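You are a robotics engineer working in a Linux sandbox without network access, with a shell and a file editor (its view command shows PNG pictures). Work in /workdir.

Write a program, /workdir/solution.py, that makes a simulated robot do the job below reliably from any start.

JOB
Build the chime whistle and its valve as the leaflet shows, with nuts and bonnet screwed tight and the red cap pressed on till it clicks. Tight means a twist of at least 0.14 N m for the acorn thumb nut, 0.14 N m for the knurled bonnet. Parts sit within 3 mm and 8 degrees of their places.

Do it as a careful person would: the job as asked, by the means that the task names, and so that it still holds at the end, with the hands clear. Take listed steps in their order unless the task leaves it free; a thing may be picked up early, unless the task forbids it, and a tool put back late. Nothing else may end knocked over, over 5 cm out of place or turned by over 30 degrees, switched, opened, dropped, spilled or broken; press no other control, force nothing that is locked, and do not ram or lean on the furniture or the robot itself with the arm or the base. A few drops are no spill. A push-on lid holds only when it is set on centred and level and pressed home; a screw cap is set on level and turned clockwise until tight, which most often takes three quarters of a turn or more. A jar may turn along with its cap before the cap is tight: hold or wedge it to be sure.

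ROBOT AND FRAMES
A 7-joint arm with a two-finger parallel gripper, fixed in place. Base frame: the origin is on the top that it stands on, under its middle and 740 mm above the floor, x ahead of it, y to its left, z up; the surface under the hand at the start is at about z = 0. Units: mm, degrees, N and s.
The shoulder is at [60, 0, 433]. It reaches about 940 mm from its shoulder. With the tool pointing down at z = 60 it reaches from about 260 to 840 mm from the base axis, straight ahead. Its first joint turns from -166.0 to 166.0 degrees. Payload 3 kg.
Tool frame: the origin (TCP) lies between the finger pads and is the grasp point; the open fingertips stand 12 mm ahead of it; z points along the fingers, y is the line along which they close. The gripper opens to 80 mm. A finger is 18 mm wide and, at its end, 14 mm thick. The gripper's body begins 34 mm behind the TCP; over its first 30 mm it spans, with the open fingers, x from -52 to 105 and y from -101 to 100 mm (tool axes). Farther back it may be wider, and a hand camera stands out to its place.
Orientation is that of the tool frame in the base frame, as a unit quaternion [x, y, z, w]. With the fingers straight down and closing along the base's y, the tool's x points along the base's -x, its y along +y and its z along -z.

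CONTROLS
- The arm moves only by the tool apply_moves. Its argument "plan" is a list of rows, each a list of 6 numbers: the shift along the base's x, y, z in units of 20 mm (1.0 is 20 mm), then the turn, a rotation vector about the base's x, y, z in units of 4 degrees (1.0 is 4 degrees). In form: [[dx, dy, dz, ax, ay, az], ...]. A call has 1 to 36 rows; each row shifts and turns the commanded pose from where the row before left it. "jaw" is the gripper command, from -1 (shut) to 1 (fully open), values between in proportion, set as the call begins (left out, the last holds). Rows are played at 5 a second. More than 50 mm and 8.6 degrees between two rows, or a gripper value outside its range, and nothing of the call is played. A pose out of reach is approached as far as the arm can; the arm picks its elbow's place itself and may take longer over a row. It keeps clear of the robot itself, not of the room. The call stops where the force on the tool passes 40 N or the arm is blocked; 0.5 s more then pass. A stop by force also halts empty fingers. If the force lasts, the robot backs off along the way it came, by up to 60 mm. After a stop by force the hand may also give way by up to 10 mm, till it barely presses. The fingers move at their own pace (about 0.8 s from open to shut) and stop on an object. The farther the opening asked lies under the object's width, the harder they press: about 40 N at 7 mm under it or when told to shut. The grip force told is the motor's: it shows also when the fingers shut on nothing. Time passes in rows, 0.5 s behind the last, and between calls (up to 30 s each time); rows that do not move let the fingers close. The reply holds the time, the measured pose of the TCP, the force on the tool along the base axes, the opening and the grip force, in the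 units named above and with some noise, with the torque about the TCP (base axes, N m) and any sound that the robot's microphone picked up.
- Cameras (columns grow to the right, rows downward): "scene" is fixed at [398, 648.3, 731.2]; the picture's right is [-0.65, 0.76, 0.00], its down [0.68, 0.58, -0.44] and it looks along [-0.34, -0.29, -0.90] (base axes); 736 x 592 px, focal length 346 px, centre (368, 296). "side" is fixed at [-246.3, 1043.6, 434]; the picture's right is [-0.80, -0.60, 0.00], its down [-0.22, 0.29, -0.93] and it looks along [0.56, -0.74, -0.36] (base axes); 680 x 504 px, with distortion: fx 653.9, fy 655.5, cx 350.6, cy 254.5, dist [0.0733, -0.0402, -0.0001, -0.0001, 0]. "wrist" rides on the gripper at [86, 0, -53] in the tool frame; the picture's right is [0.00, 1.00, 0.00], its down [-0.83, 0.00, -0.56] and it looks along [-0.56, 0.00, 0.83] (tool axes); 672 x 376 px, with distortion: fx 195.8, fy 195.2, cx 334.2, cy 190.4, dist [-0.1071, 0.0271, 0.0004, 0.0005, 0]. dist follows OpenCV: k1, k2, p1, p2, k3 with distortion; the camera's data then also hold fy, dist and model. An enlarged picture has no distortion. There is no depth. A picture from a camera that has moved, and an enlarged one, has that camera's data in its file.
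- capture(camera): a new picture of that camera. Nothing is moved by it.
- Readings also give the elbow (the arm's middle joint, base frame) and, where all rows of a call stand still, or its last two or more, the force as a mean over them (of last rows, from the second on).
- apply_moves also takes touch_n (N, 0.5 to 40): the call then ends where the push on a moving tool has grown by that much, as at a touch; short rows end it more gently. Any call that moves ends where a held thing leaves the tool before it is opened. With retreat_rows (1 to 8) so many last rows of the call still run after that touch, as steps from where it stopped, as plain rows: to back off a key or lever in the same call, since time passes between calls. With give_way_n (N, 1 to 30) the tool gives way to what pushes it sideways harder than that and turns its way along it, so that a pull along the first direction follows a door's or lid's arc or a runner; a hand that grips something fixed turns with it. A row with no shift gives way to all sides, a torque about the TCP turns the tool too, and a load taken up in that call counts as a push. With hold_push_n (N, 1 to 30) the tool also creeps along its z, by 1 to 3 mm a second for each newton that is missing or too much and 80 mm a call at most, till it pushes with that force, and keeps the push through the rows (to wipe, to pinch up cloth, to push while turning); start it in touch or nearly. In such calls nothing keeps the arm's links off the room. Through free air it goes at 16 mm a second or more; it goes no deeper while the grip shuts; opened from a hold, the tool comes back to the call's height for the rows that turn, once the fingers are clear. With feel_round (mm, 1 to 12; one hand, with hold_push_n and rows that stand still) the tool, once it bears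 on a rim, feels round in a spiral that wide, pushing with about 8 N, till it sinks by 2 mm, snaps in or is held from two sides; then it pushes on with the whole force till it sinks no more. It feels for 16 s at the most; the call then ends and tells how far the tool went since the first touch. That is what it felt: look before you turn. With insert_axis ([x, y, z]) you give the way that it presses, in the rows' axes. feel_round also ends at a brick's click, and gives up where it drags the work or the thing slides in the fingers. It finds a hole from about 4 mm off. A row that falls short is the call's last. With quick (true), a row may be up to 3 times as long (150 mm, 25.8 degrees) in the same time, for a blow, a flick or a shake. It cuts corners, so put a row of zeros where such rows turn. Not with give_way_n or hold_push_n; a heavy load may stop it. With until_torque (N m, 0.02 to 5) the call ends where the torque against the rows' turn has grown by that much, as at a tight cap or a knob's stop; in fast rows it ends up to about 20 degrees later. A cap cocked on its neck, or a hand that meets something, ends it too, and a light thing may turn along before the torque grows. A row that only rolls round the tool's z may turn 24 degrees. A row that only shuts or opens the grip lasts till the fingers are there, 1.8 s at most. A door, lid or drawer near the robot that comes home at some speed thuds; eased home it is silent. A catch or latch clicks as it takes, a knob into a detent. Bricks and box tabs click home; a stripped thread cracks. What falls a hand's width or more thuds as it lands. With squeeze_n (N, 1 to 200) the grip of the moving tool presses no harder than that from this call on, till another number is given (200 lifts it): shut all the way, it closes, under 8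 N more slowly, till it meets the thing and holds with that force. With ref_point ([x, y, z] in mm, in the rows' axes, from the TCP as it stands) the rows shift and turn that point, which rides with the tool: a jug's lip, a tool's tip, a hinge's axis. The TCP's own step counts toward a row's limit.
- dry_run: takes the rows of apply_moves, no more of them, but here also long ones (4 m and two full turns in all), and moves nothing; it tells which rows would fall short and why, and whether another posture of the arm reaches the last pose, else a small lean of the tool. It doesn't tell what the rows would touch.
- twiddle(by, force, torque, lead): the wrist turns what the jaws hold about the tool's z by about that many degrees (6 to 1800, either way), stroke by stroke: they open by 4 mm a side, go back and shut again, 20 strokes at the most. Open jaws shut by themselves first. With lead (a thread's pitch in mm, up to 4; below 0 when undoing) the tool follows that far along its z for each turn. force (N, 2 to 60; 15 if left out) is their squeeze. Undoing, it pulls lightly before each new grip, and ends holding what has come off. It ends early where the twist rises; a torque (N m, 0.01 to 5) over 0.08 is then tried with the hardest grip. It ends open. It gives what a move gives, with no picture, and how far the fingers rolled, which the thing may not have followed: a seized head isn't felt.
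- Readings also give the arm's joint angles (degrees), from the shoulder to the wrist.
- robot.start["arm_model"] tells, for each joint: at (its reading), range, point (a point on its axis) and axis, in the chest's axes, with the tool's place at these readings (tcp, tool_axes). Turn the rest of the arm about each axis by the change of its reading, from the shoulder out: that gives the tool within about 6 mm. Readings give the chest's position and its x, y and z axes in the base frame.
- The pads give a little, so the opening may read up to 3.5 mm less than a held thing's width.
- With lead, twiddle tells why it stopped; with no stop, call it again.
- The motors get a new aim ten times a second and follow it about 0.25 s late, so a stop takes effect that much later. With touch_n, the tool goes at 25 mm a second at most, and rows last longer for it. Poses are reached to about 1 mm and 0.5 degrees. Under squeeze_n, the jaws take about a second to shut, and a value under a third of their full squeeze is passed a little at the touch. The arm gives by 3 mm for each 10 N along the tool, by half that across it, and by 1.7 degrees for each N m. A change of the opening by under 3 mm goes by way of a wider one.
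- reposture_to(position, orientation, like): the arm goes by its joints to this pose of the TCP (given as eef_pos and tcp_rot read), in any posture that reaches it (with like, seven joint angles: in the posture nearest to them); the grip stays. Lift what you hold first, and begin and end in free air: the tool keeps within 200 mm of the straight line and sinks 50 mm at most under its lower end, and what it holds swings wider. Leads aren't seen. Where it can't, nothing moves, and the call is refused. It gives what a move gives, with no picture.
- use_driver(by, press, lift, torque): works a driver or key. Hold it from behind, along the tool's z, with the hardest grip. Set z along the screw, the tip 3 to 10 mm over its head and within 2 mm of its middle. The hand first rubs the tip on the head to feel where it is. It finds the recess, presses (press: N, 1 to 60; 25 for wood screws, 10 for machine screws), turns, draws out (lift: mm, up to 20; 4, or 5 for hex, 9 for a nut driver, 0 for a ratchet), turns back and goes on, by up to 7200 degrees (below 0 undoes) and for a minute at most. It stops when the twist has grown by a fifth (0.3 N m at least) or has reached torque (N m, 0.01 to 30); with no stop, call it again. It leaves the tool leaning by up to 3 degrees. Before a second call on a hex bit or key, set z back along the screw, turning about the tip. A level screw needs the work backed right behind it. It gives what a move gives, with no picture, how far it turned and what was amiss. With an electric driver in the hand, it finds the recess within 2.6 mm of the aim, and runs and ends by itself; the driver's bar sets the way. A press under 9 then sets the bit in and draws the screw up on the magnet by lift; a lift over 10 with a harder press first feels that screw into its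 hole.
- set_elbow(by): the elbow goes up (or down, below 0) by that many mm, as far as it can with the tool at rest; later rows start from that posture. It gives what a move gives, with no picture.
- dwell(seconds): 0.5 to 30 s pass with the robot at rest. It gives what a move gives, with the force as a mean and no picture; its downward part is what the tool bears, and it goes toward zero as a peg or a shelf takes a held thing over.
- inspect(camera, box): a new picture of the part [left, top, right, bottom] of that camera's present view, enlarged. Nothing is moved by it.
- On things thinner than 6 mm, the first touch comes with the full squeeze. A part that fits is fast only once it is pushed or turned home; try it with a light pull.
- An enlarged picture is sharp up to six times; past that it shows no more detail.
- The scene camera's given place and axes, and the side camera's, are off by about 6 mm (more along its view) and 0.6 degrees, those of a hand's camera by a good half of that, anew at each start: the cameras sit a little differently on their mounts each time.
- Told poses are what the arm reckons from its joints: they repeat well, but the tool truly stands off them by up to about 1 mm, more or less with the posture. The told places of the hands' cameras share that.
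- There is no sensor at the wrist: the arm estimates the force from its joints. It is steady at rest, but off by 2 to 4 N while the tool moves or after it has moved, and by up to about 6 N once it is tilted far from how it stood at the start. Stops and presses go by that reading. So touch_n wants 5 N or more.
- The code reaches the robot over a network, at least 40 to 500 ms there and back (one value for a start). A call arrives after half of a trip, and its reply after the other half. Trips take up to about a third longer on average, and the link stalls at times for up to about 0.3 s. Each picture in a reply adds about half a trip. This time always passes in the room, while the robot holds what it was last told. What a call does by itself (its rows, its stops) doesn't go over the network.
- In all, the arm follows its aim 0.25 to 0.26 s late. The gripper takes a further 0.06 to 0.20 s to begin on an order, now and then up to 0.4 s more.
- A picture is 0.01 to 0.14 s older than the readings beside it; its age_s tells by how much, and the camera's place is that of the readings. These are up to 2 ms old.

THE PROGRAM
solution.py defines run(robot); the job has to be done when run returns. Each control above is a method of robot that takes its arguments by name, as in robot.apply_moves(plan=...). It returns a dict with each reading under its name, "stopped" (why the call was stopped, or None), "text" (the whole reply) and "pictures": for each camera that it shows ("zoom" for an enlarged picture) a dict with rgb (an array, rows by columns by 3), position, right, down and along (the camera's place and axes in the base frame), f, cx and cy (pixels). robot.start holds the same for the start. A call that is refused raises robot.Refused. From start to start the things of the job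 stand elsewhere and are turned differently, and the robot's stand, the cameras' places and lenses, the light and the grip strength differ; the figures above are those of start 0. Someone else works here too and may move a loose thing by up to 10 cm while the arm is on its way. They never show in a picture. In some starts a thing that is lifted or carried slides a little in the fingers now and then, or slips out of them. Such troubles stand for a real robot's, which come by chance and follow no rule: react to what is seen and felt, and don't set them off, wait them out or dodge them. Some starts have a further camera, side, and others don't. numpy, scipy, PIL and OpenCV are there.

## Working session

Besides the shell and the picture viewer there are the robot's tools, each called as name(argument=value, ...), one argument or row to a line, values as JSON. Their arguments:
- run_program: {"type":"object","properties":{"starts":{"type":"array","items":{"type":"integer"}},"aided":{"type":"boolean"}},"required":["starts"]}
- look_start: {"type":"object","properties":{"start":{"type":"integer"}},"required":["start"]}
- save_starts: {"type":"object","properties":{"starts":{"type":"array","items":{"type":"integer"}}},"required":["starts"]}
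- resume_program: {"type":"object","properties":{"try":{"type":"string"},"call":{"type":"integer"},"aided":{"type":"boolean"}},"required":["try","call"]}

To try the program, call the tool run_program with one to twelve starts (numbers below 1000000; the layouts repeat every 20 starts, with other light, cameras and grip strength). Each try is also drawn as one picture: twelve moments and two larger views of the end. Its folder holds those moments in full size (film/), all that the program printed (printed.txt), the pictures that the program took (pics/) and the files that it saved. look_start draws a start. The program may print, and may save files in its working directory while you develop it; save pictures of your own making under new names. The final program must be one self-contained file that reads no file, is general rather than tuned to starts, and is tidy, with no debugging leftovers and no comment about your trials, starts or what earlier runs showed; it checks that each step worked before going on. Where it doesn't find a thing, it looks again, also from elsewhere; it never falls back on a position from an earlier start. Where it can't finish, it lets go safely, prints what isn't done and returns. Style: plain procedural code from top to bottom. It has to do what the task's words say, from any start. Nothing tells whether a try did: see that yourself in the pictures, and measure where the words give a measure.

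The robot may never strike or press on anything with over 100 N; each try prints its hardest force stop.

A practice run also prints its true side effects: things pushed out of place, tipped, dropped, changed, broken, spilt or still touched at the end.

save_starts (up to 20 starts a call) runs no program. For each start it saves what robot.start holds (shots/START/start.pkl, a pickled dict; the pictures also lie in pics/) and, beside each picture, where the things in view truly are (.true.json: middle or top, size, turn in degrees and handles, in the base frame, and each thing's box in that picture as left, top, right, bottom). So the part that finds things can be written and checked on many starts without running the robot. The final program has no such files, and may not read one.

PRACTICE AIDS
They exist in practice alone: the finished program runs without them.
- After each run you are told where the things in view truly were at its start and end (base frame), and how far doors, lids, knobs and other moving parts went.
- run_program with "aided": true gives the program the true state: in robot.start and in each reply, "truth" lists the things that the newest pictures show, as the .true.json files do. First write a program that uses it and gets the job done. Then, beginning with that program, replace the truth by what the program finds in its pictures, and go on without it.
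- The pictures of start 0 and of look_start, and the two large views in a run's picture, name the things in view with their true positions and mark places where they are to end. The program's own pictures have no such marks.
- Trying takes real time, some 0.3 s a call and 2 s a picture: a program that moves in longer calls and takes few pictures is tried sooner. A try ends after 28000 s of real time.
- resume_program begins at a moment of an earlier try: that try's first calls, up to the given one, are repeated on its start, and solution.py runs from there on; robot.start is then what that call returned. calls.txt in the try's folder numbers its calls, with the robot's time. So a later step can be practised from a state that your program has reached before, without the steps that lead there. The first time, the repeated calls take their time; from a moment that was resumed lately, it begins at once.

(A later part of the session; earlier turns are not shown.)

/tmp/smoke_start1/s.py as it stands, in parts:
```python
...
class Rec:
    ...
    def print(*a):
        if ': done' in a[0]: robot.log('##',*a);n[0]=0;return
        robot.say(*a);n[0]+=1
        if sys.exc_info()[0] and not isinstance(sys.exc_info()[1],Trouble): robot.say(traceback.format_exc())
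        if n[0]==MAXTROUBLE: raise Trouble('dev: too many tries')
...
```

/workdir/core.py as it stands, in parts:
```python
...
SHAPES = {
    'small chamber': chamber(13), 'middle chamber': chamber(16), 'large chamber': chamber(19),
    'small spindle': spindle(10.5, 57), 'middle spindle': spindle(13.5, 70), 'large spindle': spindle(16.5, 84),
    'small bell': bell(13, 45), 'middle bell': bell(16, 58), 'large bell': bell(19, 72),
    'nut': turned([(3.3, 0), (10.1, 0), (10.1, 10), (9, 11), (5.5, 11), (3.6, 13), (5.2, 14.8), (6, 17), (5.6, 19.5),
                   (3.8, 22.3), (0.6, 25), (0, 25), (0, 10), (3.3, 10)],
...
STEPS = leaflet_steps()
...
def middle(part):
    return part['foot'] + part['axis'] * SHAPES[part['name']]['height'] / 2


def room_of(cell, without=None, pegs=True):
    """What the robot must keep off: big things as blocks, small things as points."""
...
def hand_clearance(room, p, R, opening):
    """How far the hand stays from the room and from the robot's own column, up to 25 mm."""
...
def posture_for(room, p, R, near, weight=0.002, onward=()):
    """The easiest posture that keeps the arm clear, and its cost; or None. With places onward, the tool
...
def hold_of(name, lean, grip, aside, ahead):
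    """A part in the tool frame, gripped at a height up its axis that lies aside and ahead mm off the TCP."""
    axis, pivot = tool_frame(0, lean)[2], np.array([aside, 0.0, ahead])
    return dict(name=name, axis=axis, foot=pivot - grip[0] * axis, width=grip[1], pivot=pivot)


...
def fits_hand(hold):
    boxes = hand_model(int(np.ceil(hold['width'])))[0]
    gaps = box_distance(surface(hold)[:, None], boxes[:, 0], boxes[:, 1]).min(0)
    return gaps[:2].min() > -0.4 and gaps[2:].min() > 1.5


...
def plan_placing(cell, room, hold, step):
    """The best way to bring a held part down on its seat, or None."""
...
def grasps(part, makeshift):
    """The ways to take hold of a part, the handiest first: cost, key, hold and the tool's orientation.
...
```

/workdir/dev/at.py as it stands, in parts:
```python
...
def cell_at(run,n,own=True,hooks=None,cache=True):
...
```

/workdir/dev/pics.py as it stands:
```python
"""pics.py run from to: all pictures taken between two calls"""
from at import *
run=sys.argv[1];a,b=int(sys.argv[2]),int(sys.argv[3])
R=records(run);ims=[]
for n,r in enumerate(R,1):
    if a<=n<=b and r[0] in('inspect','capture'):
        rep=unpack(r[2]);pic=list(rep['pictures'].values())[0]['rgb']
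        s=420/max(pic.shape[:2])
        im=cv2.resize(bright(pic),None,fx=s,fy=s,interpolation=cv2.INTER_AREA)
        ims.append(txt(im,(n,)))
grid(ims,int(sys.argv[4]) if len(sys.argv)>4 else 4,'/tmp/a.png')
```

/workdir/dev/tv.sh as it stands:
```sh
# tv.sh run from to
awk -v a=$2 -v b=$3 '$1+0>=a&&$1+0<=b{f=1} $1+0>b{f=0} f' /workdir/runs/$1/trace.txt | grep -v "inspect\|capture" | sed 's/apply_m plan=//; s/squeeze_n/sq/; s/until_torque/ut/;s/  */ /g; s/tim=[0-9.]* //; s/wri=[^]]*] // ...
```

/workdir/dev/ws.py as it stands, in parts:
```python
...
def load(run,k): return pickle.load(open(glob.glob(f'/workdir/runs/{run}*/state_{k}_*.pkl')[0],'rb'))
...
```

run_program(
  starts=[308,301,303,215],
  aided=true,
)

```text
start 308: the program ran to its end; ended at 1676 s after 945 calls; force stops 0; side effects: none; picture: runs/032_start308/film.png
truly, at the start (base frame, mm): whistle manifold middle [283.0, 354.0, 70.0], turned 17.0 degrees; small steam chamber middle [140.0, 558.0, 11.0], turned 109.0 degrees; small whistle spindle middle [198.0, 515.0, 29.0], turned 79.0 degrees; small whistle bell middle [238.0, 507.0, 23.0], turned 177.0 degrees; middle steam chamber middle [151.0, 751.0, 11.0], turned -41.0 degrees; middle whistle spindle middle [276.0, 693.0, 45.0], turned 74.0 degrees; middle whistle bell middle [112.0, 628.0, 29.0], turned -51.0 degrees; large steam chamber middle [500.0, 652.0, 11.0], turned -63.0 degrees; large whistle spindle middle [421.0, 774.0, 52.0], turned -156.0 degrees; large whistle bell middle [414.0, 516.0, 36.0], turned 54.0 degrees; valve spring middle [491.0, 107.0, 6.0], turned 110.0 degrees; valve plunger middle [300.0, 229.0, 22.0], turned -59.0 degrees; acorn thumb nut middle [403.0, -12.0, 13.0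], turned -132.0 degrees; acorn thumb nut middle [225.0, 73.0, 23.0], turned -11.0 degrees; acorn thumb nut middle [285.0, 140.0, 23.0], turned -75.0 degrees; knurled bonnet middle [347.0, -35.0, 13.0], turned 13.0 degrees
truly, at the end (base frame, mm): whistle manifold middle [279.0, 351.0, 70.0], turned 17.0 degrees; small steam chamber middle [140.0, 558.0, 11.0], turned 109.0 degrees; small whistle spindle middle [198.0, 515.0, 29.0], turned 79.0 degrees; small whistle bell middle [238.0, 507.0, 23.0], turned 177.0 degrees; middle steam chamber middle [244.0, 341.0, 42.0], turned -54.0 degrees; middle whistle spindle middle [245.0, 341.0, 79.0], turned 51.0 degrees; middle whistle bell middle [244.0, 341.0, 90.0], turned -119.0 degrees; large steam chamber middle [500.0, 652.0, 11.0], turned -63.0 degrees; large whistle spindle middle [421.0, 774.0, 52.0], turned -156.0 degrees; large whistle bell middle [414.0, 516.0, 36.0], turned 54.0 degrees; valve spring middle [549.0, 25.0, 6.0], turned 90.0 degrees; valve plunger middle [300.0, 229.0, 22.0], turned -59.0 degrees; acorn thumb nut middle [403.0, -12.0, 13.0], turned -132.0 degrees; acorn thumb nut middle [225.0, 73.0, 23.0], turned -11.0 degrees; acorn thumb nut middle [245.0, 341.0, 131.0], turned -75.0 degrees; knurled bonnet middle [347.0, -35.0, 13.0], turned 13.0 degrees
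[69 147s] middle chamber: the middle chamber is not where it was
[241 409s] free nut tilt 0 ... ... ... ... ... ... ...
[412 711s] tight nut tilt 0 ....... ..7.... 77.5.76 3574336 .534.65 4...... 3633.63
[438 780s] spring: the spring could not be approached
[942 1672s] Stopping: the spring could not be fitted. Not done: spring, plunger, bonnet, red cap.
[945 1676s] end, real 2301 cpu 405

start 301: the program ran to its end; ended at 1362 s after 816 calls; force stops 0; side effects: none; picture: runs/032_start301/film.png
truly, at the start (base frame, mm): whistle manifold middle [384.0, -93.0, 70.0], turned -134.0 degrees; small steam chamber middle [366.0, 6.0, 11.0], turned -121.0 degrees; small whistle spindle middle [390.0, -218.0, 29.0], turned 51.0 degrees; small whistle bell middle [665.0, 223.0, 23.0], turned 111.0 degrees; middle steam chamber middle [648.0, 280.0, 11.0], turned -55.0 degrees; middle whistle spindle middle [569.0, 282.0, 45.0], turned 75.0 degrees; middle whistle bell middle [500.0, 225.0, 39.0], turned 76.0 degrees; large steam chamber middle [572.0, 109.0, 21.0], turned -41.0 degrees; large whistle spindle middle [430.0, 202.0, 52.0], turned -8.0 degrees; large whistle bell middle [308.0, 55.0, 36.0], turned -158.0 degrees; valve spring middle [182.0, -13.0, 15.0], turned -84.0 degrees; valve plunger middle [204.0, -203.0, 32.0], turned -124.0 degrees; acorn thumb nut middle [152.0, -196.0, 23.0], turned 134.0 degrees; acorn thumb nut middle [451.0, -134.0, 13.0], turned -63.0 degrees; acorn thumb nut middle [263.0, -338.0, 23.0], turned -147.0 degrees; knurled bonnet middle [92.0, -455.0, 17.0], turned 42.0 degrees
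truly, at the end (base frame, mm): whistle manifold middle [382.0, -94.0, 70.0], turned -135.0 degrees; small steam chamber middle [366.0, 6.0, 11.0], turned -121.0 degrees; small whistle spindle middle [390.0, -218.0, 29.0], turned 51.0 degrees; small whistle bell middle [665.0, 223.0, 23.0], turned 111.0 degrees; middle steam chamber middle [408.0, -69.0, 42.0], turned -118.0 degrees; middle whistle spindle middle [408.0, -69.0, 79.0], turned 25.0 degrees; middle whistle bell middle [408.0, -69.0, 90.0], turned 100.0 degrees; large steam chamber middle [572.0, 109.0, 21.0], turned -42.0 degrees; large whistle spindle middle [430.0, 202.0, 52.0], turned -8.0 degrees; large whistle bell middle [308.0, 55.0, 36.0], turned -158.0 degrees; valve spring middle [317.0, -160.0, 59.0], turned -134.0 degrees; valve plunger middle [317.0, -159.0, 88.0], turned -132.0 degrees; acorn thumb nut middle [408.0, -69.0, 131.0], turned 29.0 degrees; acorn thumb nut middle [224.0, -501.0, 13.0], turned -113.0 degrees; acorn thumb nut middle [263.0, -338.0, 23.0], turned -147.0 degrees; knurled bonnet middle [317.0, -159.0, 73.0], turned -117.0 degrees
[52 112s] middle chamber: the nut is not where it was
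[138 254s] middle bell: the middle bell slipped out of the fingers
[281 504s] free nut tilt 0 ... ... ... ... ... ... ..4
[452 806s] tight nut tilt 0 ...346. .79.6.3 .735.66 35744.7 6665656 ....... 4664.63
[621 1080s] free bonnet tilt 0 ... ... ... ... ... ... ...
[804 1355s] tight bonnet tilt 0 6362443 5774444 3314644 4333343 3416443 2522454 5453643
[810 1362s] end, real 1967 cpu 149

start 303: the program ran to its end; ended at 1483 s after 895 calls; force stops 0; side effects: none; picture: runs/032_start303/film.png
truly, at the start (base frame, mm): whistle manifold middle [309.0, 364.0, 70.0], turned 1.0 degrees; small steam chamber middle [149.0, 596.0, 11.0], turned 127.0 degrees; small whistle spindle middle [306.0, 731.0, 29.0], turned -68.0 degrees; small whistle bell middle [373.0, 548.0, 33.0], turned -125.0 degrees; middle steam chamber middle [450.0, 558.0, 21.0], turned 105.0 degrees; middle whistle spindle middle [259.0, 748.0, 35.0], turned 62.0 degrees; middle whistle bell middle [513.0, 594.0, 29.0], turned 129.0 degrees; large steam chamber middle [279.0, 576.0, 21.0], turned -103.0 degrees; large whistle spindle middle [173.0, 708.0, 42.0], turned 154.0 degrees; large whistle bell middle [500.0, 710.0, 36.0], turned -167.0 degrees; valve spring middle [275.0, 182.0, 15.0], turned 50.0 degrees; valve plunger middle [425.0, 181.0, 22.0], turned -77.0 degrees; acorn thumb nut middle [294.0, -81.0, 23.0], turned -110.0 degrees; acorn thumb nut middle [439.0, 56.0, 23.0], turned -56.0 degrees; acorn thumb nut middle [384.0, 96.0, 23.0], turned 137.0 degrees; knurled bonnet middle [254.0, 125.0, 17.0], turned 176.0 degrees
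truly, at the end (base frame, mm): whistle manifold middle [310.0, 366.0, 70.0], turned 0.0 degrees; small steam chamber middle [149.0, 596.0, 11.0], turned 127.0 degrees; small whistle spindle middle [306.0, 731.0, 29.0], turned -68.0 degrees; small whistle bell middle [373.0, 548.0, 33.0], turned -125.0 degrees; middle steam chamber middle [274.0, 366.0, 42.0], turned 101.0 degrees; middle whistle spindle middle [274.0, 366.0, 79.0], turned 40.0 degrees; middle whistle bell middle [274.0, 366.0, 90.0], turned 113.0 degrees; large steam chamber middle [279.0, 576.0, 21.0], turned -103.0 degrees; large whistle spindle middle [173.0, 708.0, 42.0], turned 154.0 degrees; large whistle bell middle [500.0, 710.0, 36.0], turned -167.0 degrees; valve spring middle [402.0, 367.0, 59.0], turned 80.0 degrees; valve plunger middle [402.0, 367.0, 88.0], turned -48.0 degrees; acorn thumb nut middle [294.0, -81.0, 23.0], turned -110.0 degrees; acorn thumb nut middle [439.0, 56.0, 23.0], turned -56.0 degrees; acorn thumb nut middle [274.0, 366.0, 131.0], turned 146.0 degrees; knurled bonnet middle [402.0, 366.0, 73.0], turned -117.0 degrees
[218 370s] free nut tilt 0 .3. ... ... ... ... ... ...
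[389 646s] tight nut tilt 0 633346. 3377434 3336656 4433337 3534425 232545. 4343654
[454 730s] bonnet: the bonnet slipped out of the fingers
[522 860s] bonnet: the bonnet slipped out of the fingers
[706 1203s] free bonnet tilt 0 ... ... ... ... ... ... ...
[889 1476s] tight bonnet tilt 0 2244232 3333364 4755334 3333433 4346343 2342.23 3334335
[895 1483s] end, real 2071 cpu 189

start 215: the program ran to its end; ended at 2315 s after 1307 calls; force stops 0; side effects: none; picture: runs/032_start215/film.png
truly, at the start (base frame, mm): whistle manifold middle [419.0, 1.0, 70.0], turned 45.0 degrees; small steam chamber middle [491.0, 236.0, 21.0], turned 140.0 degrees; small whistle spindle middle [633.0, 156.0, 39.0], turned -17.0 degrees; small whistle bell middle [494.0, 266.0, 33.0], turned 73.0 degrees; middle steam chamber middle [383.0, 141.0, 11.0], turned 27.0 degrees; middle whistle spindle middle [437.0, 186.0, 35.0], turned 119.0 degrees; middle whistle bell middle [794.0, 268.0, 29.0], turned 10.0 degrees; large steam chamber middle [592.0, 21.0, 11.0], turned 133.0 degrees; large whistle spindle middle [754.0, 200.0, 52.0], turned 97.0 degrees; large whistle bell middle [262.0, 103.0, 36.0], turned 13.0 degrees; valve spring middle [213.0, -141.0, 25.0], turned 77.0 degrees; valve plunger middle [204.0, -201.0, 32.0], turned 1.0 degrees; acorn thumb nut middle [148.0, -300.0, 23.0], turned -28.0 degrees; acorn thumb nut middle [245.0, -11.0, 13.0], turned 78.0 degrees; acorn thumb nut middle [233.0, -318.0, 23.0], turned -143.0 degrees; knurled bonnet middle [300.0, -264.0, 27.0], turned 46.0 degrees
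truly, at the end (base frame, mm): whistle manifold middle [416.0, 18.0, 70.0], turned 44.0 degrees; small steam chamber middle [491.0, 236.0, 21.0], turned 140.0 degrees; small whistle spindle middle [633.0, 156.0, 39.0], turned -17.0 degrees; small whistle bell middle [494.0, 266.0, 33.0], turned 73.0 degrees; middle steam chamber middle [390.0, -6.0, 42.0], turned -67.0 degrees; middle whistle spindle middle [391.0, -6.0, 79.0], turned 82.0 degrees; middle whistle bell middle [391.0, -6.0, 90.0], turned -27.0 degrees; large steam chamber middle [592.0, 21.0, 11.0], turned 133.0 degrees; large whistle spindle middle [754.0, 200.0, 52.0], turned 97.0 degrees; large whistle bell middle [262.0, 103.0, 36.0], turned 13.0 degrees; valve spring middle [483.0, 82.0, 59.0], turned -6.0 degrees; valve plunger middle [483.0, 82.0, 88.0], turned -54.0 degrees; acorn thumb nut middle [148.0, -300.0, 23.0], turned -28.0 degrees; acorn thumb nut middle [264.0, -36.0, 10.0], turned 38.0 degrees; acorn thumb nut middle [390.0, -6.0, 131.0], turned -114.0 degrees; knurled bonnet middle [483.0, 82.0, 73.0], turned 103.0 degrees
[103 203s] middle bell: the middle bell is not where it was
[142 265s] nut on the middle bell: the nut has shifted in the fingers
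[143 266s] nut on the middle bell: the nut slipped out of the fingers
[248 454s] free nut tilt 0 ... ... ... ... ... ... ...
[419 740s] tight nut tilt 0 4.4.644 73.4953 4345447 6744634 3243634 3332233 4334464
[590 1006s] free bonnet tilt 15 ... ... ... ... ... ... ...
[769 1351s] tight bonnet tilt 15 6634345 5677433 3334454 7554447 3634534 3.25334 5543543
[776 1363s] bonnet: the bonnet is not down on its seat
[852 1478s] free bonnet tilt 15 663 467 733 344 .63 522 554
[1031 1832s] tight bonnet tilt 15 3663346 4687433 3334774 4453346 9.355.4 2525444 5553643
[1038 1844s] bonnet: the bonnet is not down on its seat
[1114 1962s] free bonnet tilt 15 6.3 477 334 453 683 252 555
[1293 2300s] tight bonnet tilt 15 6446346 4637443 3336254 4536364 3325536 5555454 5554653
[1303 2314s] end, real 3160 cpu 127
```

```bash
cd /workdir; ls runs/032_start308*/state*; W=150 sh dev/tv.sh 032_start308 418 530 | sed 's/for=[^]]*] //; s/joi=.*//' | head -120
```

```text
runs/032_start308/state_10_144.pkl
runs/032_start308/state_12_415.pkl
runs/032_start308/state_1_66.pkl
runs/032_start308/state_4_98.pkl
runs/032_start308/state_7_122.pkl
419 4x[ -0.1 -0.3 114.1 0. 0. 0. ] -> eef=[483.3 103.6 194.0] ope=19.6 
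420 repostu -> eef=[499.9 110.0 192.9] ope=19.6 
421 3x[ 0. 0. -66.8 0. 0. 0. ] -> eef=[499.9 110.2 125.9] ope=19.6 
423 3x[ 0.2 0.2 66.9 0. 0. 0. ] -> eef=[499.3 110.1 193.1] ope=19.6 
424 repostu -> eef=[488.4 105.0 193.5] ope=19.6 
425 6x[ -0. -0. -113.8 0. 0. 0. ] jaw=-0.51 -> eef=[488.4 105.2 79.7] ope=19.6 
427 4x[ -0.1 0. 113.9 0. 0. 0. ] -> eef=[488.1 105.5 193.9] ope=19.6 
428 repostu -> eef=[498.2 110.9 193.9] ope=19.6 
429 6x[ 0. -0. -104.6 0. 0. 0. ] jaw=-0.31 -> eef=[498.7 110.9 88.6] ope=27.6 
431 4x[ 0.1 -0.1 104.7 0. 0. 0. ] -> eef=[498.1 110.8 193.4] ope=27.6 
432 repostu -> eef=[496.5 108.1 193.2] ope=27.6 
433 6x[ 0. -0. -113.6 0. 0. 0. ] jaw=-0.51 -> eef=[497.0 107.9 79.9] ope=19.6 
435 6x[ 0.1 -0.1 183.7 0. 0. 0. ] -> eef=[496.3 108.0 263.4] ope=19.6 
436 repostu -> eef=[500.8 109.7 261.8] ope=19.6 
437 8x[ 0. 0. -173. 0. 0. 0.] jaw=-0.51 -> eef=[500.3 109.0 89.2] ope=19.6 
## spring: the spring could not be approached
439 2x[ 0. 0. 20. 0. 0. 0.] -> eef=[500.5 109.5 109.1] ope=19.6 
440 6x[ 0. 0. 73. 0. 0. 0.] -> eef=[500.2 109.4 182.1] ope=19.6 
441 3x[-0.4 -0. 80.1 0. 0. 0. ] -> eef=[500.5 109.6 262.9] ope=19.6 
442 repostu -> eef=[497.1 108.1 263.5] ope=19.6 
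443 8x[ 0. 0. -183.7 0. 0. 0. ] jaw=-0.51 -> eef=[496.8 108.0 79.9] ope=19.6 
445 6x[ 0.2 -0. 183.7 0. 0. 0. ] -> eef=[496.6 107.8 263.9] ope=19.6 
446 repostu -> eef=[496.5 108.6 261.4] ope=19.6 
447 8x[ 0. 0. -170. 0. 0. 0.] jaw=-0.31 -> eef=[496.2 108.1 92.2] ope=27.6 
449 2x[ 0.1 -0.3 40.2 0. 0. 0. ] -> eef=[495.4 108.3 132.1] ope=27.6 
450 repostu -> eef=[493.2 106.8 123.4] ope=27.6 
451 4x[ 0. 0. -43.6 0. 0. 0. ] jaw=-0.51 -> eef=[492.9 107.3 79.8] ope=19.6 
453 3x[-1.4 -0.5 4.6 1.7 -4.6 2.1] jaw=-0.31 -> eef=[491.9 107.0 84.8] ope=27.6 
455 3x[ 0.8 0.2 -49. -0.2 0.3 -0.2] -> eef=[493.0 107.0 35.4] ope=27.6 
456 6x[ 0. 0. -16. 0. 0. 0.] touch_n=10 -> eef=[493.0 106.5 19.7] ope=27.6 
457 1x[0. 0. 0. 0. 0. 0.] jaw=-1.0 -> eef=[493.0 106.5 19.7] ope=10.0 
459 3x[ 0. 0. 65. 0. 0. 0.] -> eef=[492.3 106.9 84.4] ope=10.0 
460 2x[-0.4 0.1 45.6 0. 0. 0. ] -> eef=[492.2 106.7 130.5] ope=10.0 
461 repostu -> eef=[553.2 25.1 129.7] ope=10.0 
462 2x[ 0. -0. -45. 0. 0. 0.] -> eef=[553.4 24.5 85.7] ope=10.0 
463 3x[ 0. 0. -50. 0. 0. 0.] -> eef=[553.2 24.2 35.1] ope=10.0 
464 4x[ 0. 0. -15. 0. 0. 0.] touch_n=8 -> eef=[553.2 24.6 20.7] ope=10.0 
465 1x[0. 0. 0. 0. 0. 0.] jaw=-0.46 -> eef=[553.1 24.6 20.6] ope=21.2 
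466 2x[ 0. 0. 20. 0. 0. 0.] -> eef=[552.9 24.6 40.3] ope=21.2 
467 6x[ 0. 0. 93.9 0. 0. 0. ] -> eef=[553.2 24.4 133.6] ope=21.2 
468 2x[ 0. 0. 20. 0. 0. 0.] -> eef=[552.9 24.7 154.4] ope=21.2 
469 4x[ 0. 0. 30. 0. 0. 0.] -> eef=[553.0 24.4 184.2] ope=21.2 
470 1x[0. 0. 0. 0. 0. 0.] jaw=1.0 -> eef=[553.0 24.4 184.1] ope=79.6 
471 repostu -> eef=[548.1 -49.4 286.3] ope=79.6 
476 repostu -> eef=[550.7 23.9 121.6] ope=79.6 
477 4x[ 0. 0. -43.4 0. 0. 0. ] jaw=-0.06 -> eef=[549.7 23.5 79.0] ope=36.8 
479 3x[ 3.3 -0.1 -48.9 0. 0. 3.5] -> eef=[553.3 23.8 29.9] ope=36.8 
480 6x[ 0. 0. -16. 0. 0. 0.] touch_n=10 -> eef=[553.8 23.7 14.3] ope=36.8 
481 1x[0. 0. 0. 0. 0. 0.] jaw=-1.0 -> eef=[553.7 23.7 14.4] ope=29.6 
483 3x[ 0. 0. 65. 0. 0. 0.] -> eef=[553.3 23.9 78.9] ope=29.6 
484 2x[-0.3 0.3 45.6 0. 0. 0. ] -> eef=[552.7 24.3 124.8] ope=29.6 
485 repostu -> eef=[550.7 25.4 124.5] ope=29.6 
486 2x[ 0. 0. -44.7 0. 0. 0. ] -> eef=[549.6 25.3 80.5] ope=29.6 
487 3x[ 0. 0. -50. 0. 0. 0.] -> eef=[549.6 25.2 29.1] ope=29.6 
488 5x[ 0. 0. -15. 0. 0. 0.] touch_n=8 -> eef=[550.1 25.3 14.5] ope=29.6 
489 1x[0. 0. 0. 0. 0. 0.] jaw=-0.01 -> eef=[550.0 25.3 14.5] ope=39.6 
490 2x[ 0. 0. 20. 0. 0. 0.] -> eef=[549.9 25.5 34.8] ope=39.6 
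491 7x[ 0. 0. 97.4 0. 0. 0. ] -> eef=[549.9 25.2 131.5] ope=39.6 
492 2x[ 0. 0. 20. 0. 0. 0.] -> eef=[549.6 25.5 151.5] ope=39.6 
493 4x[ 0. 0. 30. 0. 0. 0.] -> eef=[550.0 25.4 181.9] ope=39.6 
494 1x[0. 0. 0. 0. 0. 0.] jaw=1.0 -> eef=[550.0 25.4 181.9] ope=79.6 
495 repostu -> eef=[551.2 16.9 294.8] ope=79.6 
498 repostu -> eef=[560.2 23.6 210.8] ope=79.6 
499 repostu -> eef=[551.3 25.2 122.2] ope=79.6 
500 4x[ 0. 0. -43.4 -0. 0. 0. ] jaw=-0.06 -> eef=[551.3 24.8 78.5] ope=37.6 
502 3x[ 0.2 1. -48.8 0. -0.1 1.4] -> eef=[552.0 25.9 30.1] ope=37.6 
503 6x[ 0. 0. -16. 0. 0. 0.] touch_n=10 -> eef=[551.5 25.8 13.8] ope=37.6 
504 1x[0. 0. 0. 0. 0. 0.] jaw=-1.0 -> eef=[551.5 25.8 13.8] ope=29.6 
506 3x[ 0. 0. 65. 0. 0. 0.] -> eef=[550.9 25.4 78.5] ope=29.6 
507 2x[-0.4 -0.4 44.3 0. 0. 0. ] -> eef=[551.3 25.3 123.7] ope=29.6 
508 repostu -> eef=[550.4 25.0 123.2] ope=29.6 
509 2x[ 0. 0. -44.7 0. 0. 0. ] -> eef=[549.8 25.0 78.3] ope=29.6 
510 3x[ 0. 0. -50. 0. 0. 0.] -> eef=[549.9 25.0 28.2] ope=29.6 
511 4x[ 0. 0. -15. 0. 0. 0.] touch_n=8 -> eef=[550.2 25.7 13.9] ope=29.6 
512 1x[0. 0. 0. 0. 0. 0.] jaw=-0.01 -> eef=[550.2 25.8 13.9] ope=39.6 
513 2x[ 0. 0. 20. 0. 0. 0.] -> eef=[550.5 25.3 33.6] ope=39.6 
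514 7x[ 0. 0. 98.5 0. 0. 0. ] -> eef=[550.8 25.2 132.3] ope=39.6 
515 2x[ 0. 0. 20. 0. 0. 0.] -> eef=[550.0 25.3 152.1] ope=39.6 
516 4x[ 0. 0. 30. 0. 0. 0.] -> eef=[550.1 25.7 181.7] ope=39.6 
517 1x[0. 0. 0. 0. 0. 0.] jaw=1.0 -> eef=[550.1 25.7 181.7] ope=79.6 
518 repostu -> eef=[512.6 -41.2 285.9] ope=79.6 
522 repostu -> eef=[551.4 26.4 122.7] ope=79.6 
523 4x[ 0. 0. -43.5 0. 0. 0. ] jaw=-0.06 -> eef=[551.3 26.1 78.8] ope=37.2 
525 2x[ 0.1 0.1 43.6 0. 0. 0. ] -> eef=[550.9 26.1 123.0] ope=37.2 
526 repostu -> eef=[537.5 -19.0 289.0] ope=37.2 
527 repostu -> eef=[459.2 -53.0 426.5] ope=37.2 
528 repostu -> eef=[538.1 -48.4 287.5] ope=37.2 
529 repostu -> eef=[557.1 30.2 123.0] ope=37.2 
530 4x[ 0. -0. -43.4 0. 0. 0. ] jaw=-0.51 -> eef=[557.1 30.2 78.9] ope=19.2 
```

```bash
cd /workdir; dev/py dev/pics.py 032_start308 419 500 5; cat src/55_survey.py | sed -n 60,167p
```

```text
    tint = np.minimum(sum(from_above(cell, views, colour, 15) for colour in COLOURS), 1)
    beside = box_distance(relative(cell['manifold'], np.dstack([MAP, np.zeros(MAP.shape[:2])])), *PLATE) > 12
    return (0.02 + cv2.morphologyEx(tint, cv2.MORPH_TOPHAT, disc(13)) * cv2.erode(cell['table'], disc(7))) * beside


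def in_sight(room, spot, eye):
    """Whether neither the furniture nor the robot's own column stands between a spot and the eye."""
    ray = spot + np.linspace(0.12, 0.9, 24)[:, None] * (eye - spot)
    return block_distance(room, ray).min() > 3 and np.linalg.norm((ray - SHOULDER)[:, :2], axis=1).min() > 110


def stand_over(cell, spot, distance):
    """Brings the camera to look aslant at a spot, from a side that it has not yet been seen from."""
    room, ways = room_of(cell), []
    earlier = [eye - spot for target, eye in cell['looks'] if np.linalg.norm(target - spot) < 130]
    for azimuth in heading(spot - SHOULDER) + np.arange(0, 360, 30):
        for slant in (28, 15, 42):
            R, eye = tool_frame(azimuth, 18 - slant), spot + distance * pointing(azimuth, slant)
            p = eye - R @ cell['mount'][0]
            if in_sight(room, spot, eye) and hand_clearance(room, p, R, 80) > 20:
                found = posture_for(room, p, R, cell['joints'], 0.006)
                if found and found[1] < 12:
                    repeats = sum(3 * np.exp(-angle_between(eye - spot, other) / 25) for other in earlier)
                    ways.append((found[1] + abs(slant - 28) / 12 + repeats, p, R, found[0]))
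    for _, p, R, posture in sorted(ways, key=lambda way: way[0])[:4]:
        try:
            travel(cell, p, R, posture, rest=0)
        except NoWay:
            continue
        cell['looks'].append((spot, p + R @ cell['mount'][0]))
        return True
    return False


def merge(cell, part):
    """Enters a newly seen part, unless one that was seen better stands in its place."""
    rivals = [other for other in cell['loose'] if overlap(part, other)]
    if all(other['merit'] < part['merit'] for other in rivals):
        cell['loose'] = [other for other in cell['loose'] if not overlap(part, other)] + [part]


def overlap(part, other):
    cores = [thing['foot'] + np.linspace(0.15, 0.85, 7)[:, None] * SHAPES[thing['name']]['height'] * thing['axis'] for thing in (part, other)]
    return cdist(*cores).min() < 0.33 * sum(SHAPES[thing['name']]['grips'][0][1] for thing in (part, other)) + 2


def explain(cell, view):
    """Lays a picture out, forgets the parts that have gone from it and strikes out those surely in it."""
    cell['boards'] = [fit_board([view], board, [3, 3, 0.3], [3, 2, 1.5, 1]) for board in cell['boards']]
    flat, kept = flatten(cell, view), []
    for part in cell['loose']:
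        seen, filled, _ = coverage(flat, part) if in_picture(view, project(view, middle(part)), -150) else (0, 1, 0)
        if seen < 0.7 or filled > 0.55 * SHAPES[part['name']]['filled']:
            kept += [part]
    cell['loose'], flat['shown'] = kept, flat['known']
    for part in kept:
        if part['merit'] > SURE and in_picture(view, project(view, middle(part)), -150):
            account_for(flat, part)
    return flat


def examine(cell, box):
    """Looks at a part of the camera's field, and closely at whatever is new there. Gives a map of what was seen."""
    flat = explain(cell, photograph(cell, box))
    for colour in COLOURS:
        for blob in blobs(flat, colour)[:9]:
            if (blob * flat['known']).sum() > 0.5 * blob.sum():
                spots = flat['origin'] + np.argwhere(blob)[::5, ::-1]
                close = explain(cell, look_at(cell, np.column_stack([spots, np.zeros(len(spots))]), 30))
                for part in parts_in(cell, close):
                    if part['seen'] > 0.6:
                        merge(cell, part)
                    if part['seen'] > 0.85:
                        account_for(flat, part)
    return sample(cv2.blur(flat['shown'], (31, 31)), MAP - flat['origin'])


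def missing(cell, names):
    """Whether any part of these names is still to be found. Where one is, doubles become doubtful."""
    known = [part['name'] for part in cell['built'] + [part for part in cell['loose'] if part['merit'] > SURE]]
    spare = {name: known.count(name) - sum(step['name'] == name for step in STEPS) for name in SHAPES}
    if all(spare[name] >= 0 for name in names):
        return False
    for part in cell['loose']:
        if spare[part['name']] > 0:
            part['merit'] = min(part['merit'], SURE)
    return True


def search(cell, names, interest, looks):
    """Looks over the table, where it is of most interest first, until the named parts are accounted for."""
    table = cell['table'] * near(SHOULDER, 900) * ~near(SHOULDER, 110)
    interest, first = interest * table, len(cell['looks'])
    for _ in range(looks):
        if not missing(cell, names):
            return
        worth = cv2.GaussianBlur(interest, (0, 0), 80 / MAP_STEP) * table
        doubt = 0.6 * worth.max()
        for part in cell['loose']:
            tries = sum(np.linalg.norm(spot - part['foot']) < 60 for spot, _ in cell['looks'][first:])
            worth += (SURE - 0.2 < part['merit'] <= SURE) * doubt * 0.4 ** tries * near(part['foot'], 8)
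        spot = np.append(MAP.reshape(-1, 2)[worth.argmax()], 15)
        try:
            seen = examine(cell, TILE) if stand_over(cell, spot, 350) else 0
        except SETBACKS as trouble:
            print(f'While searching: {trouble}')
            seen = 0
        interest = interest * (1 - 0.9 * seen) * (1 - 0.5 * near(spot, 100))
```

View /tmp/a.png

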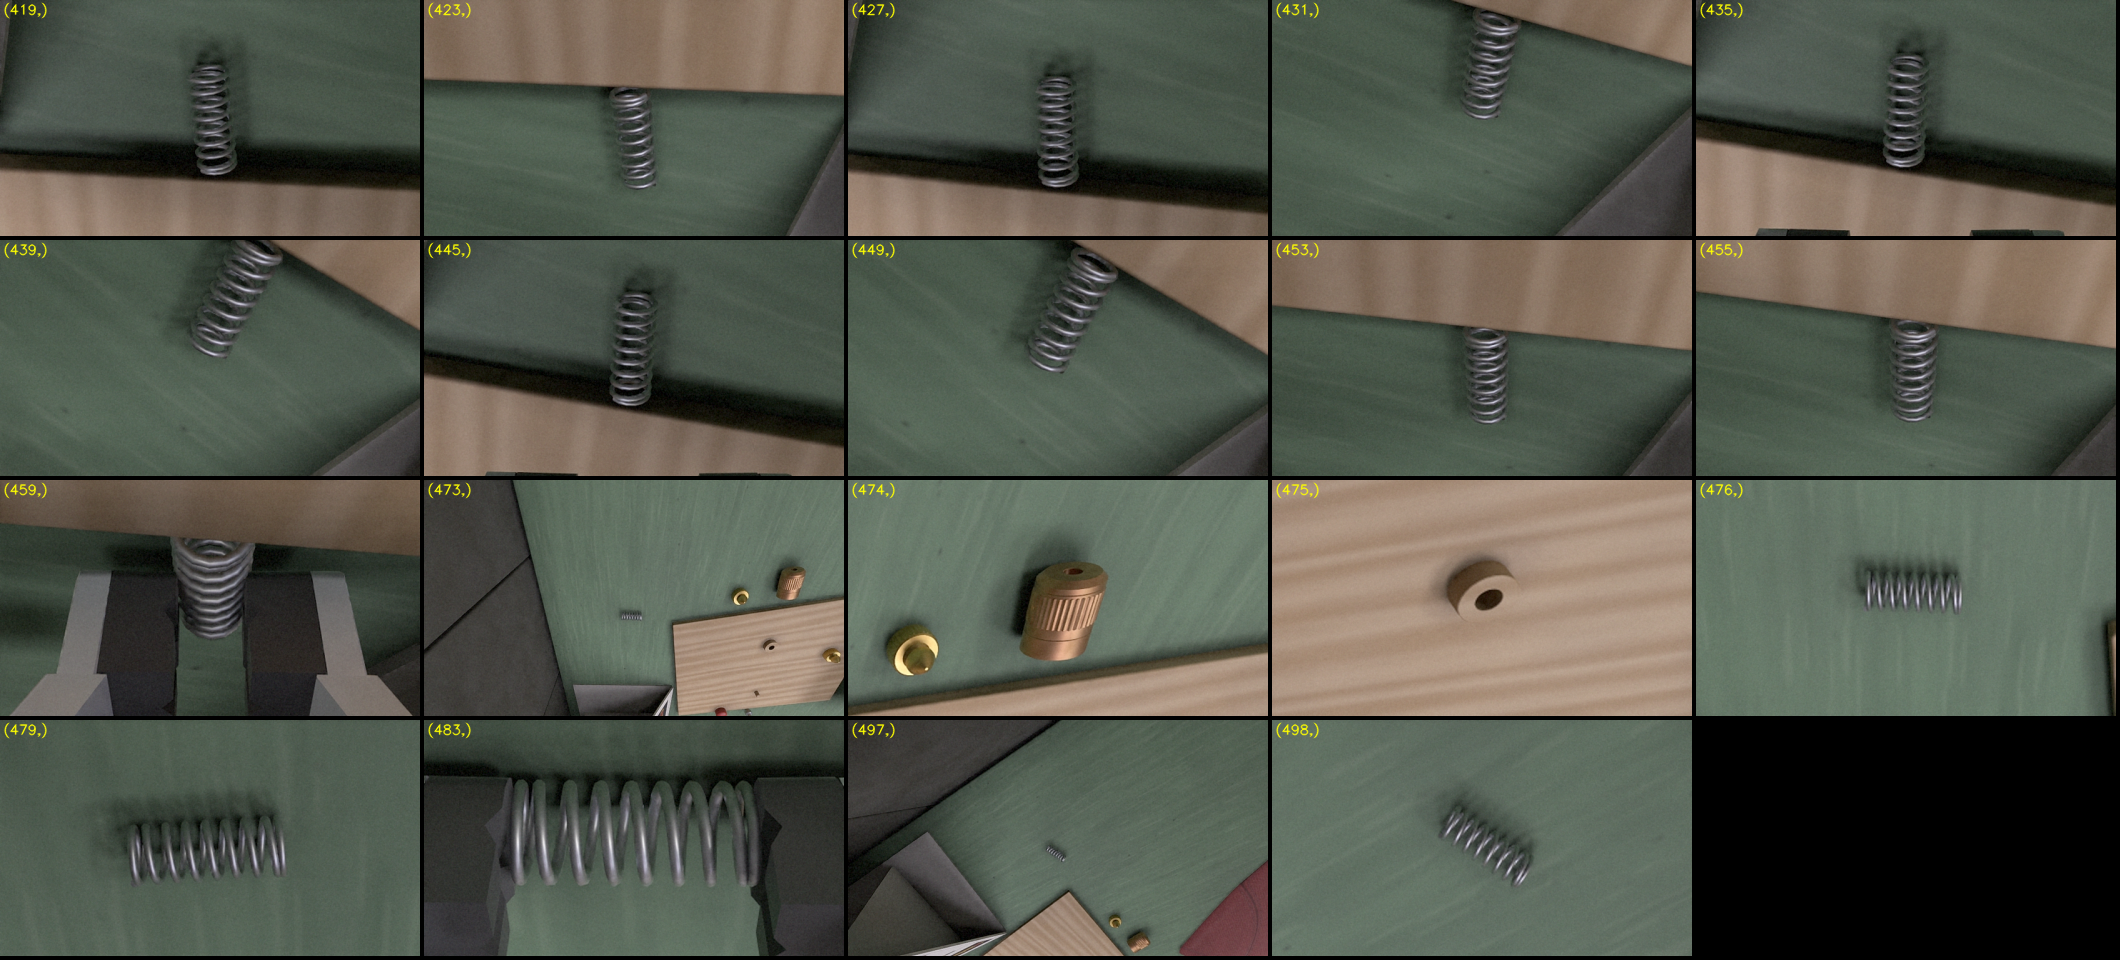

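```bash
cd /workdir; cat > /tmp/a.py <<'E'
from at import *
def hooks(m,rb):
    cf=m.confirm;pp=m.plan_pick
    def confirm(cell,part):
        s=cf(cell,part)
        print(rb.n,'confirm',None if s is None else (middle(s).round(1),s['axis'].round(2),round(s['merit'],2),s.get('on_edge'),s.get('leaning'),len(s.get('views',[]))),flush=True);return s
    def plan_pick(cell,part,step,anyhow=False):
        t=time.time();p=pp(cell,part,step,anyhow)
        print(rb.n,'  plan',middle(part).round(1),part['axis'].round(2),step is not None,p and (p['key'],round(p['cost'],1)),round(time.time()-t,1),flush=True)
        if step is not None: pickle.dump(({k:v for k,v in cell.items() if k!='robot'},part),open(f'/tmp/s308_{rb.n}.pkl','wb'))
        return p
    m.confirm,m.plan_pick=confirm,plan_pick
c=cell_at('032_start308',480,hooks=hooks)
E
timeout 400 dev/py /tmp/a.py; grep -n "'spring'" -A3 src/10_shapes.py | head -12; grep -c . runs/028_start228*/trace.txt; grep "##" runs/028_start228*/trace.txt | tail -8; ls runs/028_start228*/state_1[23]* runs/027_start208*/state_1[23]*
```

```text
415   plan [489.2 106.2   5.7] [0.97 0.26 0.  ] True None 0.2
415   plan [489.2 106.2   5.7] [0.97 0.26 0.  ] False ((104, (6, 11.5), np.float64(-5.5), 8), np.float64(11.2)) 0.6
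418 confirm (array([489.7, 107.4,   5.9]), array([0.95, 0.31, 0.  ]), np.float64(0.75), False, None, 1)
422 confirm (array([493.5, 106.9,   5.9]), array([ 0.95,  0.32, -0.  ]), np.float64(0.71), False, None, 2)
422   plan [493.5 106.9   5.9] [ 0.95  0.32 -0.  ] False ((104, (6, 11.5), np.float64(-5.5), 8), np.float64(11.0)) 0.6
426 confirm (array([498.6, 111. ,  14.8]), array([ 0., -0.,  1.]), np.float64(0.73), False, None, 3)
426   plan [498.6 111.   14.8] [ 0. -0.  1.] False ((-12, (24, 11.5), 0, 0), np.float64(1.9)) 0.2
430 confirm (array([490.2, 105.3,  10. ]), array([ 0.88,  0.36, -0.32]), np.float64(0.8), True, None, 3)
430   plan [490.2 105.3  10. ] [ 0.88  0.36 -0.32] False ((120, (24, 11.5), 0, 8), np.float64(9.2)) 0.3
434 confirm (array([500.6, 109.4,  14.8]), array([ 0., -0.,  1.]), np.float64(0.77), False, None, 3)
434   plan [500.6 109.4  14.8] [ 0. -0.  1.] False ((0, (24, 11.5), 0, 0), np.float64(2.1)) 0.1
438 confirm (array([490. , 105.1,  10. ]), array([ 0.86,  0.37, -0.34]), np.float64(0.68), True, None, 3)
spring: the spring could not be approached
440   plan [490.  105.1  10. ] [ 0.86  0.37 -0.34] True None 0.4
440   plan [490.  105.1  10. ] [ 0.86  0.37 -0.34] False ((120, (24, 11.5), 0, 8), np.float64(9.3)) 0.3
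444 confirm (array([496.1, 108.4,  14.8]), array([-0., -0.,  1.]), np.float64(0.77), False, None, 3)
444   plan [496.1 108.4  14.8] [-0. -0.  1.] False ((0, (24, 11.5), 0, 3), np.float64(1.4)) 0.1
448 confirm (array([489.8, 105.9,   5.9]), array([-0.94, -0.33,  0.  ]), np.float64(0.74), False, None, 3)
448   plan [489.8 105.9   5.9] [-0.94 -0.33  0.  ] False ((80, (15, 11.5), np.float64(5.5), 8), np.float64(9.4)) 0.5
452 confirm (array([489.2, 105.6,  10.1]), array([-0.88, -0.34,  0.33]), np.float64(0.73), True, None, 3)
452   plan [489.2 105.6  10.1] [-0.88 -0.34  0.33] False ((56, (15, 11.5), np.float64(5.5), 8), np.float64(6.4)) 0.5
454 confirm (array([489.9, 105.7,  10.1]), array([-0.88, -0.34,  0.33]), np.float64(0.74), True, None, 3)
475   plan [550.3  23.7   5.7] [ 1.   -0.09  0.  ] True None 0.5
475   plan [550.3  23.7   5.7] [ 1.   -0.09  0.  ] False ((-90, 'ends', 0, np.float64(8.0)), np.float64(7.3)) 0.2
478 confirm (array([553.6,  23.6,   5.8]), array([ 1.  , -0.03, -0.  ]), np.float64(0.68), False, None, 1)
53:    'spring': turned([(4.6, 0), (5.65, 0), (5.65, 29.5), (4.6, 29.5)], [(0, 30, 6)], 'steel', 0.7, kind='spring', grips=[(24, 11.5)],
54-                     ribbed=0.25, low_grips=[(15, 11.5), (6, 11.5)]),
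55-    'plunger': turned([(0, 0), (2, 0), (3.7, 1.7), (3.7, 8.8), (6.4, 8.8), (6.4, 16.3), (5.2, 17.5), (3, 17.5), (3, 43), (2, 44), (0, 44)],
56-                      [(0, 8.8, 4), (8.8, 17.5, 7), (17.5, 44, 3)], 'steel', 0.35, 0.8, kind='plunger', grips=[(33, 6), (13, 12.6)], rests=[97], ribbed=-0.3),
941
## nut on the small bell: done
## nut on the middle bell: done
## nut on the large bell: done
## spring: done
## plunger: done
## bonnet: done
## red cap: done
## end, real 1926 cpu 112
runs/027_start208/state_12_490.pkl
runs/027_start208/state_13_517.pkl
runs/028_start228/state_12_455.pkl
runs/028_start228/state_13_537.pkl
```

```bash
cd /workdir; cat > /tmp/a.py <<'E'
from at import *
for n in (415,475):
    c,part=pickle.load(open(f'/tmp/s308_{n}.pkl','rb'));step=STEPS[12]
    print(n,c['manifold'],c['leaflet'],c['wall'],len(c['tried']))
    room=room_of(c,part)
    for lean in range(-40,130,8):
        for off in ((0,0),(5.5*np.sign(lean*(90-abs(lean))),8)):
            h=hold_of('spring',lean,(24,11.5),*off)
            p=fits_hand(h) and plan_placing(c,room,h,step)
            print(lean,off[1],p and round(p['cost'],1),end=' | ')
    print()
    flip=dict(part,axis=-part['axis'],foot=part['foot']+part['axis']*SHAPES['spring']['height'])
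    for q in (part,flip):
        cc=dict(c,loose=[q if o is part else o for o in c['loose']])
        p=plan_pick(cc,q,step);print('pick',p and (p['key'],p['cost']))
        print(sorted({k[0] for _,k,h,R in grasps(q,False) if hand_clearance(room,q['foot']-R@h['foot'],R,19.5)>.6 and posture_for(room,q['foot']-R@h['foot'],R,c['joints'])}))
E
timeout 400 dev/py /tmp/a.py; W=120 sh dev/tv.sh 027_start208 490 517 | sed 's/for=[^]]*] //; s/joi=.*//' | head -30; grep -n "spring" src/*.py | grep -v 10_shapes | cut -c1-150
```

```text
415 [283.49 353.82  17.16] [459.03 379.2    1.65] [684.93 385.71   1.65] 0
-40 0 2.8 | -40 8 2.4 | -32 0 2.7 | -32 8 1.8 | -24 0 2.4 | -24 8 1.4 | -16 0 1.9 | -16 8 1.2 | -8 0 1.7 | -8 8 1.5 | 0 0 1.6 | 0 8 1.4 | 8 0 1.7 | 8 8 1.5 | 16 0 2.0 | 16 8 1.5 | 24 0 2.7 | 24 8 1.7 | 32 0 3.1 | 32 8 1.7 | 40 0 3.2 | 40 8 2.1 | 48 0 2.9 | 48 8 2.3 | 56 0 2.6 | 56 8 2.5 | 64 0 2.3 | 64 8 3.3 | 72 0 2.6 | 72 8 None | 80 0 None | 80 8 None | 88 0 None | 88 8 None | 96 0 None | 96 8 None | 104 0 None | 104 8 None | 112 0 None | 112 8 None | 120 0 None | 120 8 None | 128 0 None | 128 8 None | 
pick None
[]
pick None
[80]
475 [283.49 353.82  17.16] [459.03 379.2    1.65] [684.93 385.71   1.65] 2
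-40 0 2.8 | -40 8 2.3 | -32 0 2.7 | -32 8 1.7 | -24 0 2.3 | -24 8 1.4 | -16 0 1.9 | -16 8 1.2 | -8 0 1.7 | -8 8 1.5 | 0 0 1.5 | 0 8 1.3 | 8 0 1.8 | 8 8 1.6 | 16 0 2.0 | 16 8 1.3 | 24 0 2.4 | 24 8 1.5 | 32 0 2.8 | 32 8 1.5 | 40 0 2.9 | 40 8 1.8 | 48 0 2.6 | 48 8 2.0 | 56 0 2.3 | 56 8 2.3 | 64 0 2.1 | 64 8 3.1 | 72 0 2.4 | 72 8 None | 80 0 None | 80 8 None | 88 0 None | 88 8 None | 96 0 None | 96 8 None | 104 0 None | 104 8 None | 112 0 None | 112 8 None | 120 0 None | 120 8 None | 128 0 None | 128 8 None | 
pick None
[88, 96, 104]
pick None
[80, 88, 96, 104]
## nut on the large bell: done
## spring: the spring cannot be taken
491 1x[0. 0. 0. 0. 0. 0.] jaw=1.0 -> eef=[307.9 360.7 191.4] ope=79.9 
 TEXT stops so far: 2 the hardest at 40 N
492 repostu -> eef=[507.0 106.8 294.7] ope=79.9 
 TEXT stops so far: 2 the hardest at 40 N
495 repostu -> eef=[486.1 106.3 193.7] ope=79.9 
 TEXT stops so far: 2 the hardest at 40 N
496 6x[ 0. -0. -113.9 0. 0. 0. ] jaw=-0.51 -> eef=[485.9 106.3 79.7] ope=19.8 
 TEXT stops so far: 2 the hardest at 40 N
498 3x[ 4.3 0.6 -48.8 0. -0.1 1.7] -> eef=[490.2 106.5 30.0] ope=19.8 
 TEXT stops so far: 2 the hardest at 40 N
499 6x[ 0. 0. -16. 0. 0. 0.] touch_n=10 -> eef=[490.2 106.9 14.9] ope=19.8 
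 TEXT stops so far: 2 the hardest at 40 N
500 1x[0. 0. 0. 0. 0. 0.] jaw=-1.0 -> eef=[490.2 106.9 14.9] ope=10.6 
 TEXT stops so far: 2 the hardest at 40 N
502 3x[ 0. 0. 65. 0. 0. 0.] -> eef=[489.7 106.6 79.4] ope=10.6 
 TEXT stops so far: 2 the hardest at 40 N
503 6x[ -0.6 0. 183.6 0. 0. 0. ] -> eef=[488.8 106.9 263.2] ope=10.6 
 TEXT stops so far: 2 the hardest at 40 N
504 repostu -> eef=[457.2 303.4 235.8] ope=10.6 
 TEXT stops so far: 2 the hardest at 40 N
505 repostu -> eef=[356.8 448.8 305.1] ope=10.6 
 TEXT stops so far: 2 the hardest at 40 N
506 5x[ 0. 0. -80. 0. 0. 0.] -> eef=[356.8 448.8 225.1] ope=10.6 
 TEXT stops so far: 2 the hardest at 40 N
508 7x[ 0. 0. -109.3 0. 0. 0. ] -> eef=[356.7 448.2 115.1] ope=10.6 
 TEXT stops so far: 2 the hardest at 40 N
511 3x[ 13.3 -65.4 -0.6 0. 0. 0. ] -> eef=[369.7 383.2 115.5] ope=10.6 
 TEXT stops so far: 2 the hardest at 40 N
src/12_fixtures.py:39:    spring, plunger = SHAPES['spring'], SHAPES['plunger']
src/12_fixtures.py:41:        step('spring', 'spring', FITTINGS[3], 8, 64, 56, 44, 10),
src/12_fixtures.py:42:        step('plunger', 'plunger', (spring, VALVE - 20.6 * UP), 6, 74, 70, 65.5),
src/47_parts.py:151:    """How much of a part's near side is crossed by edges, as the turns of a spring make them."""
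```

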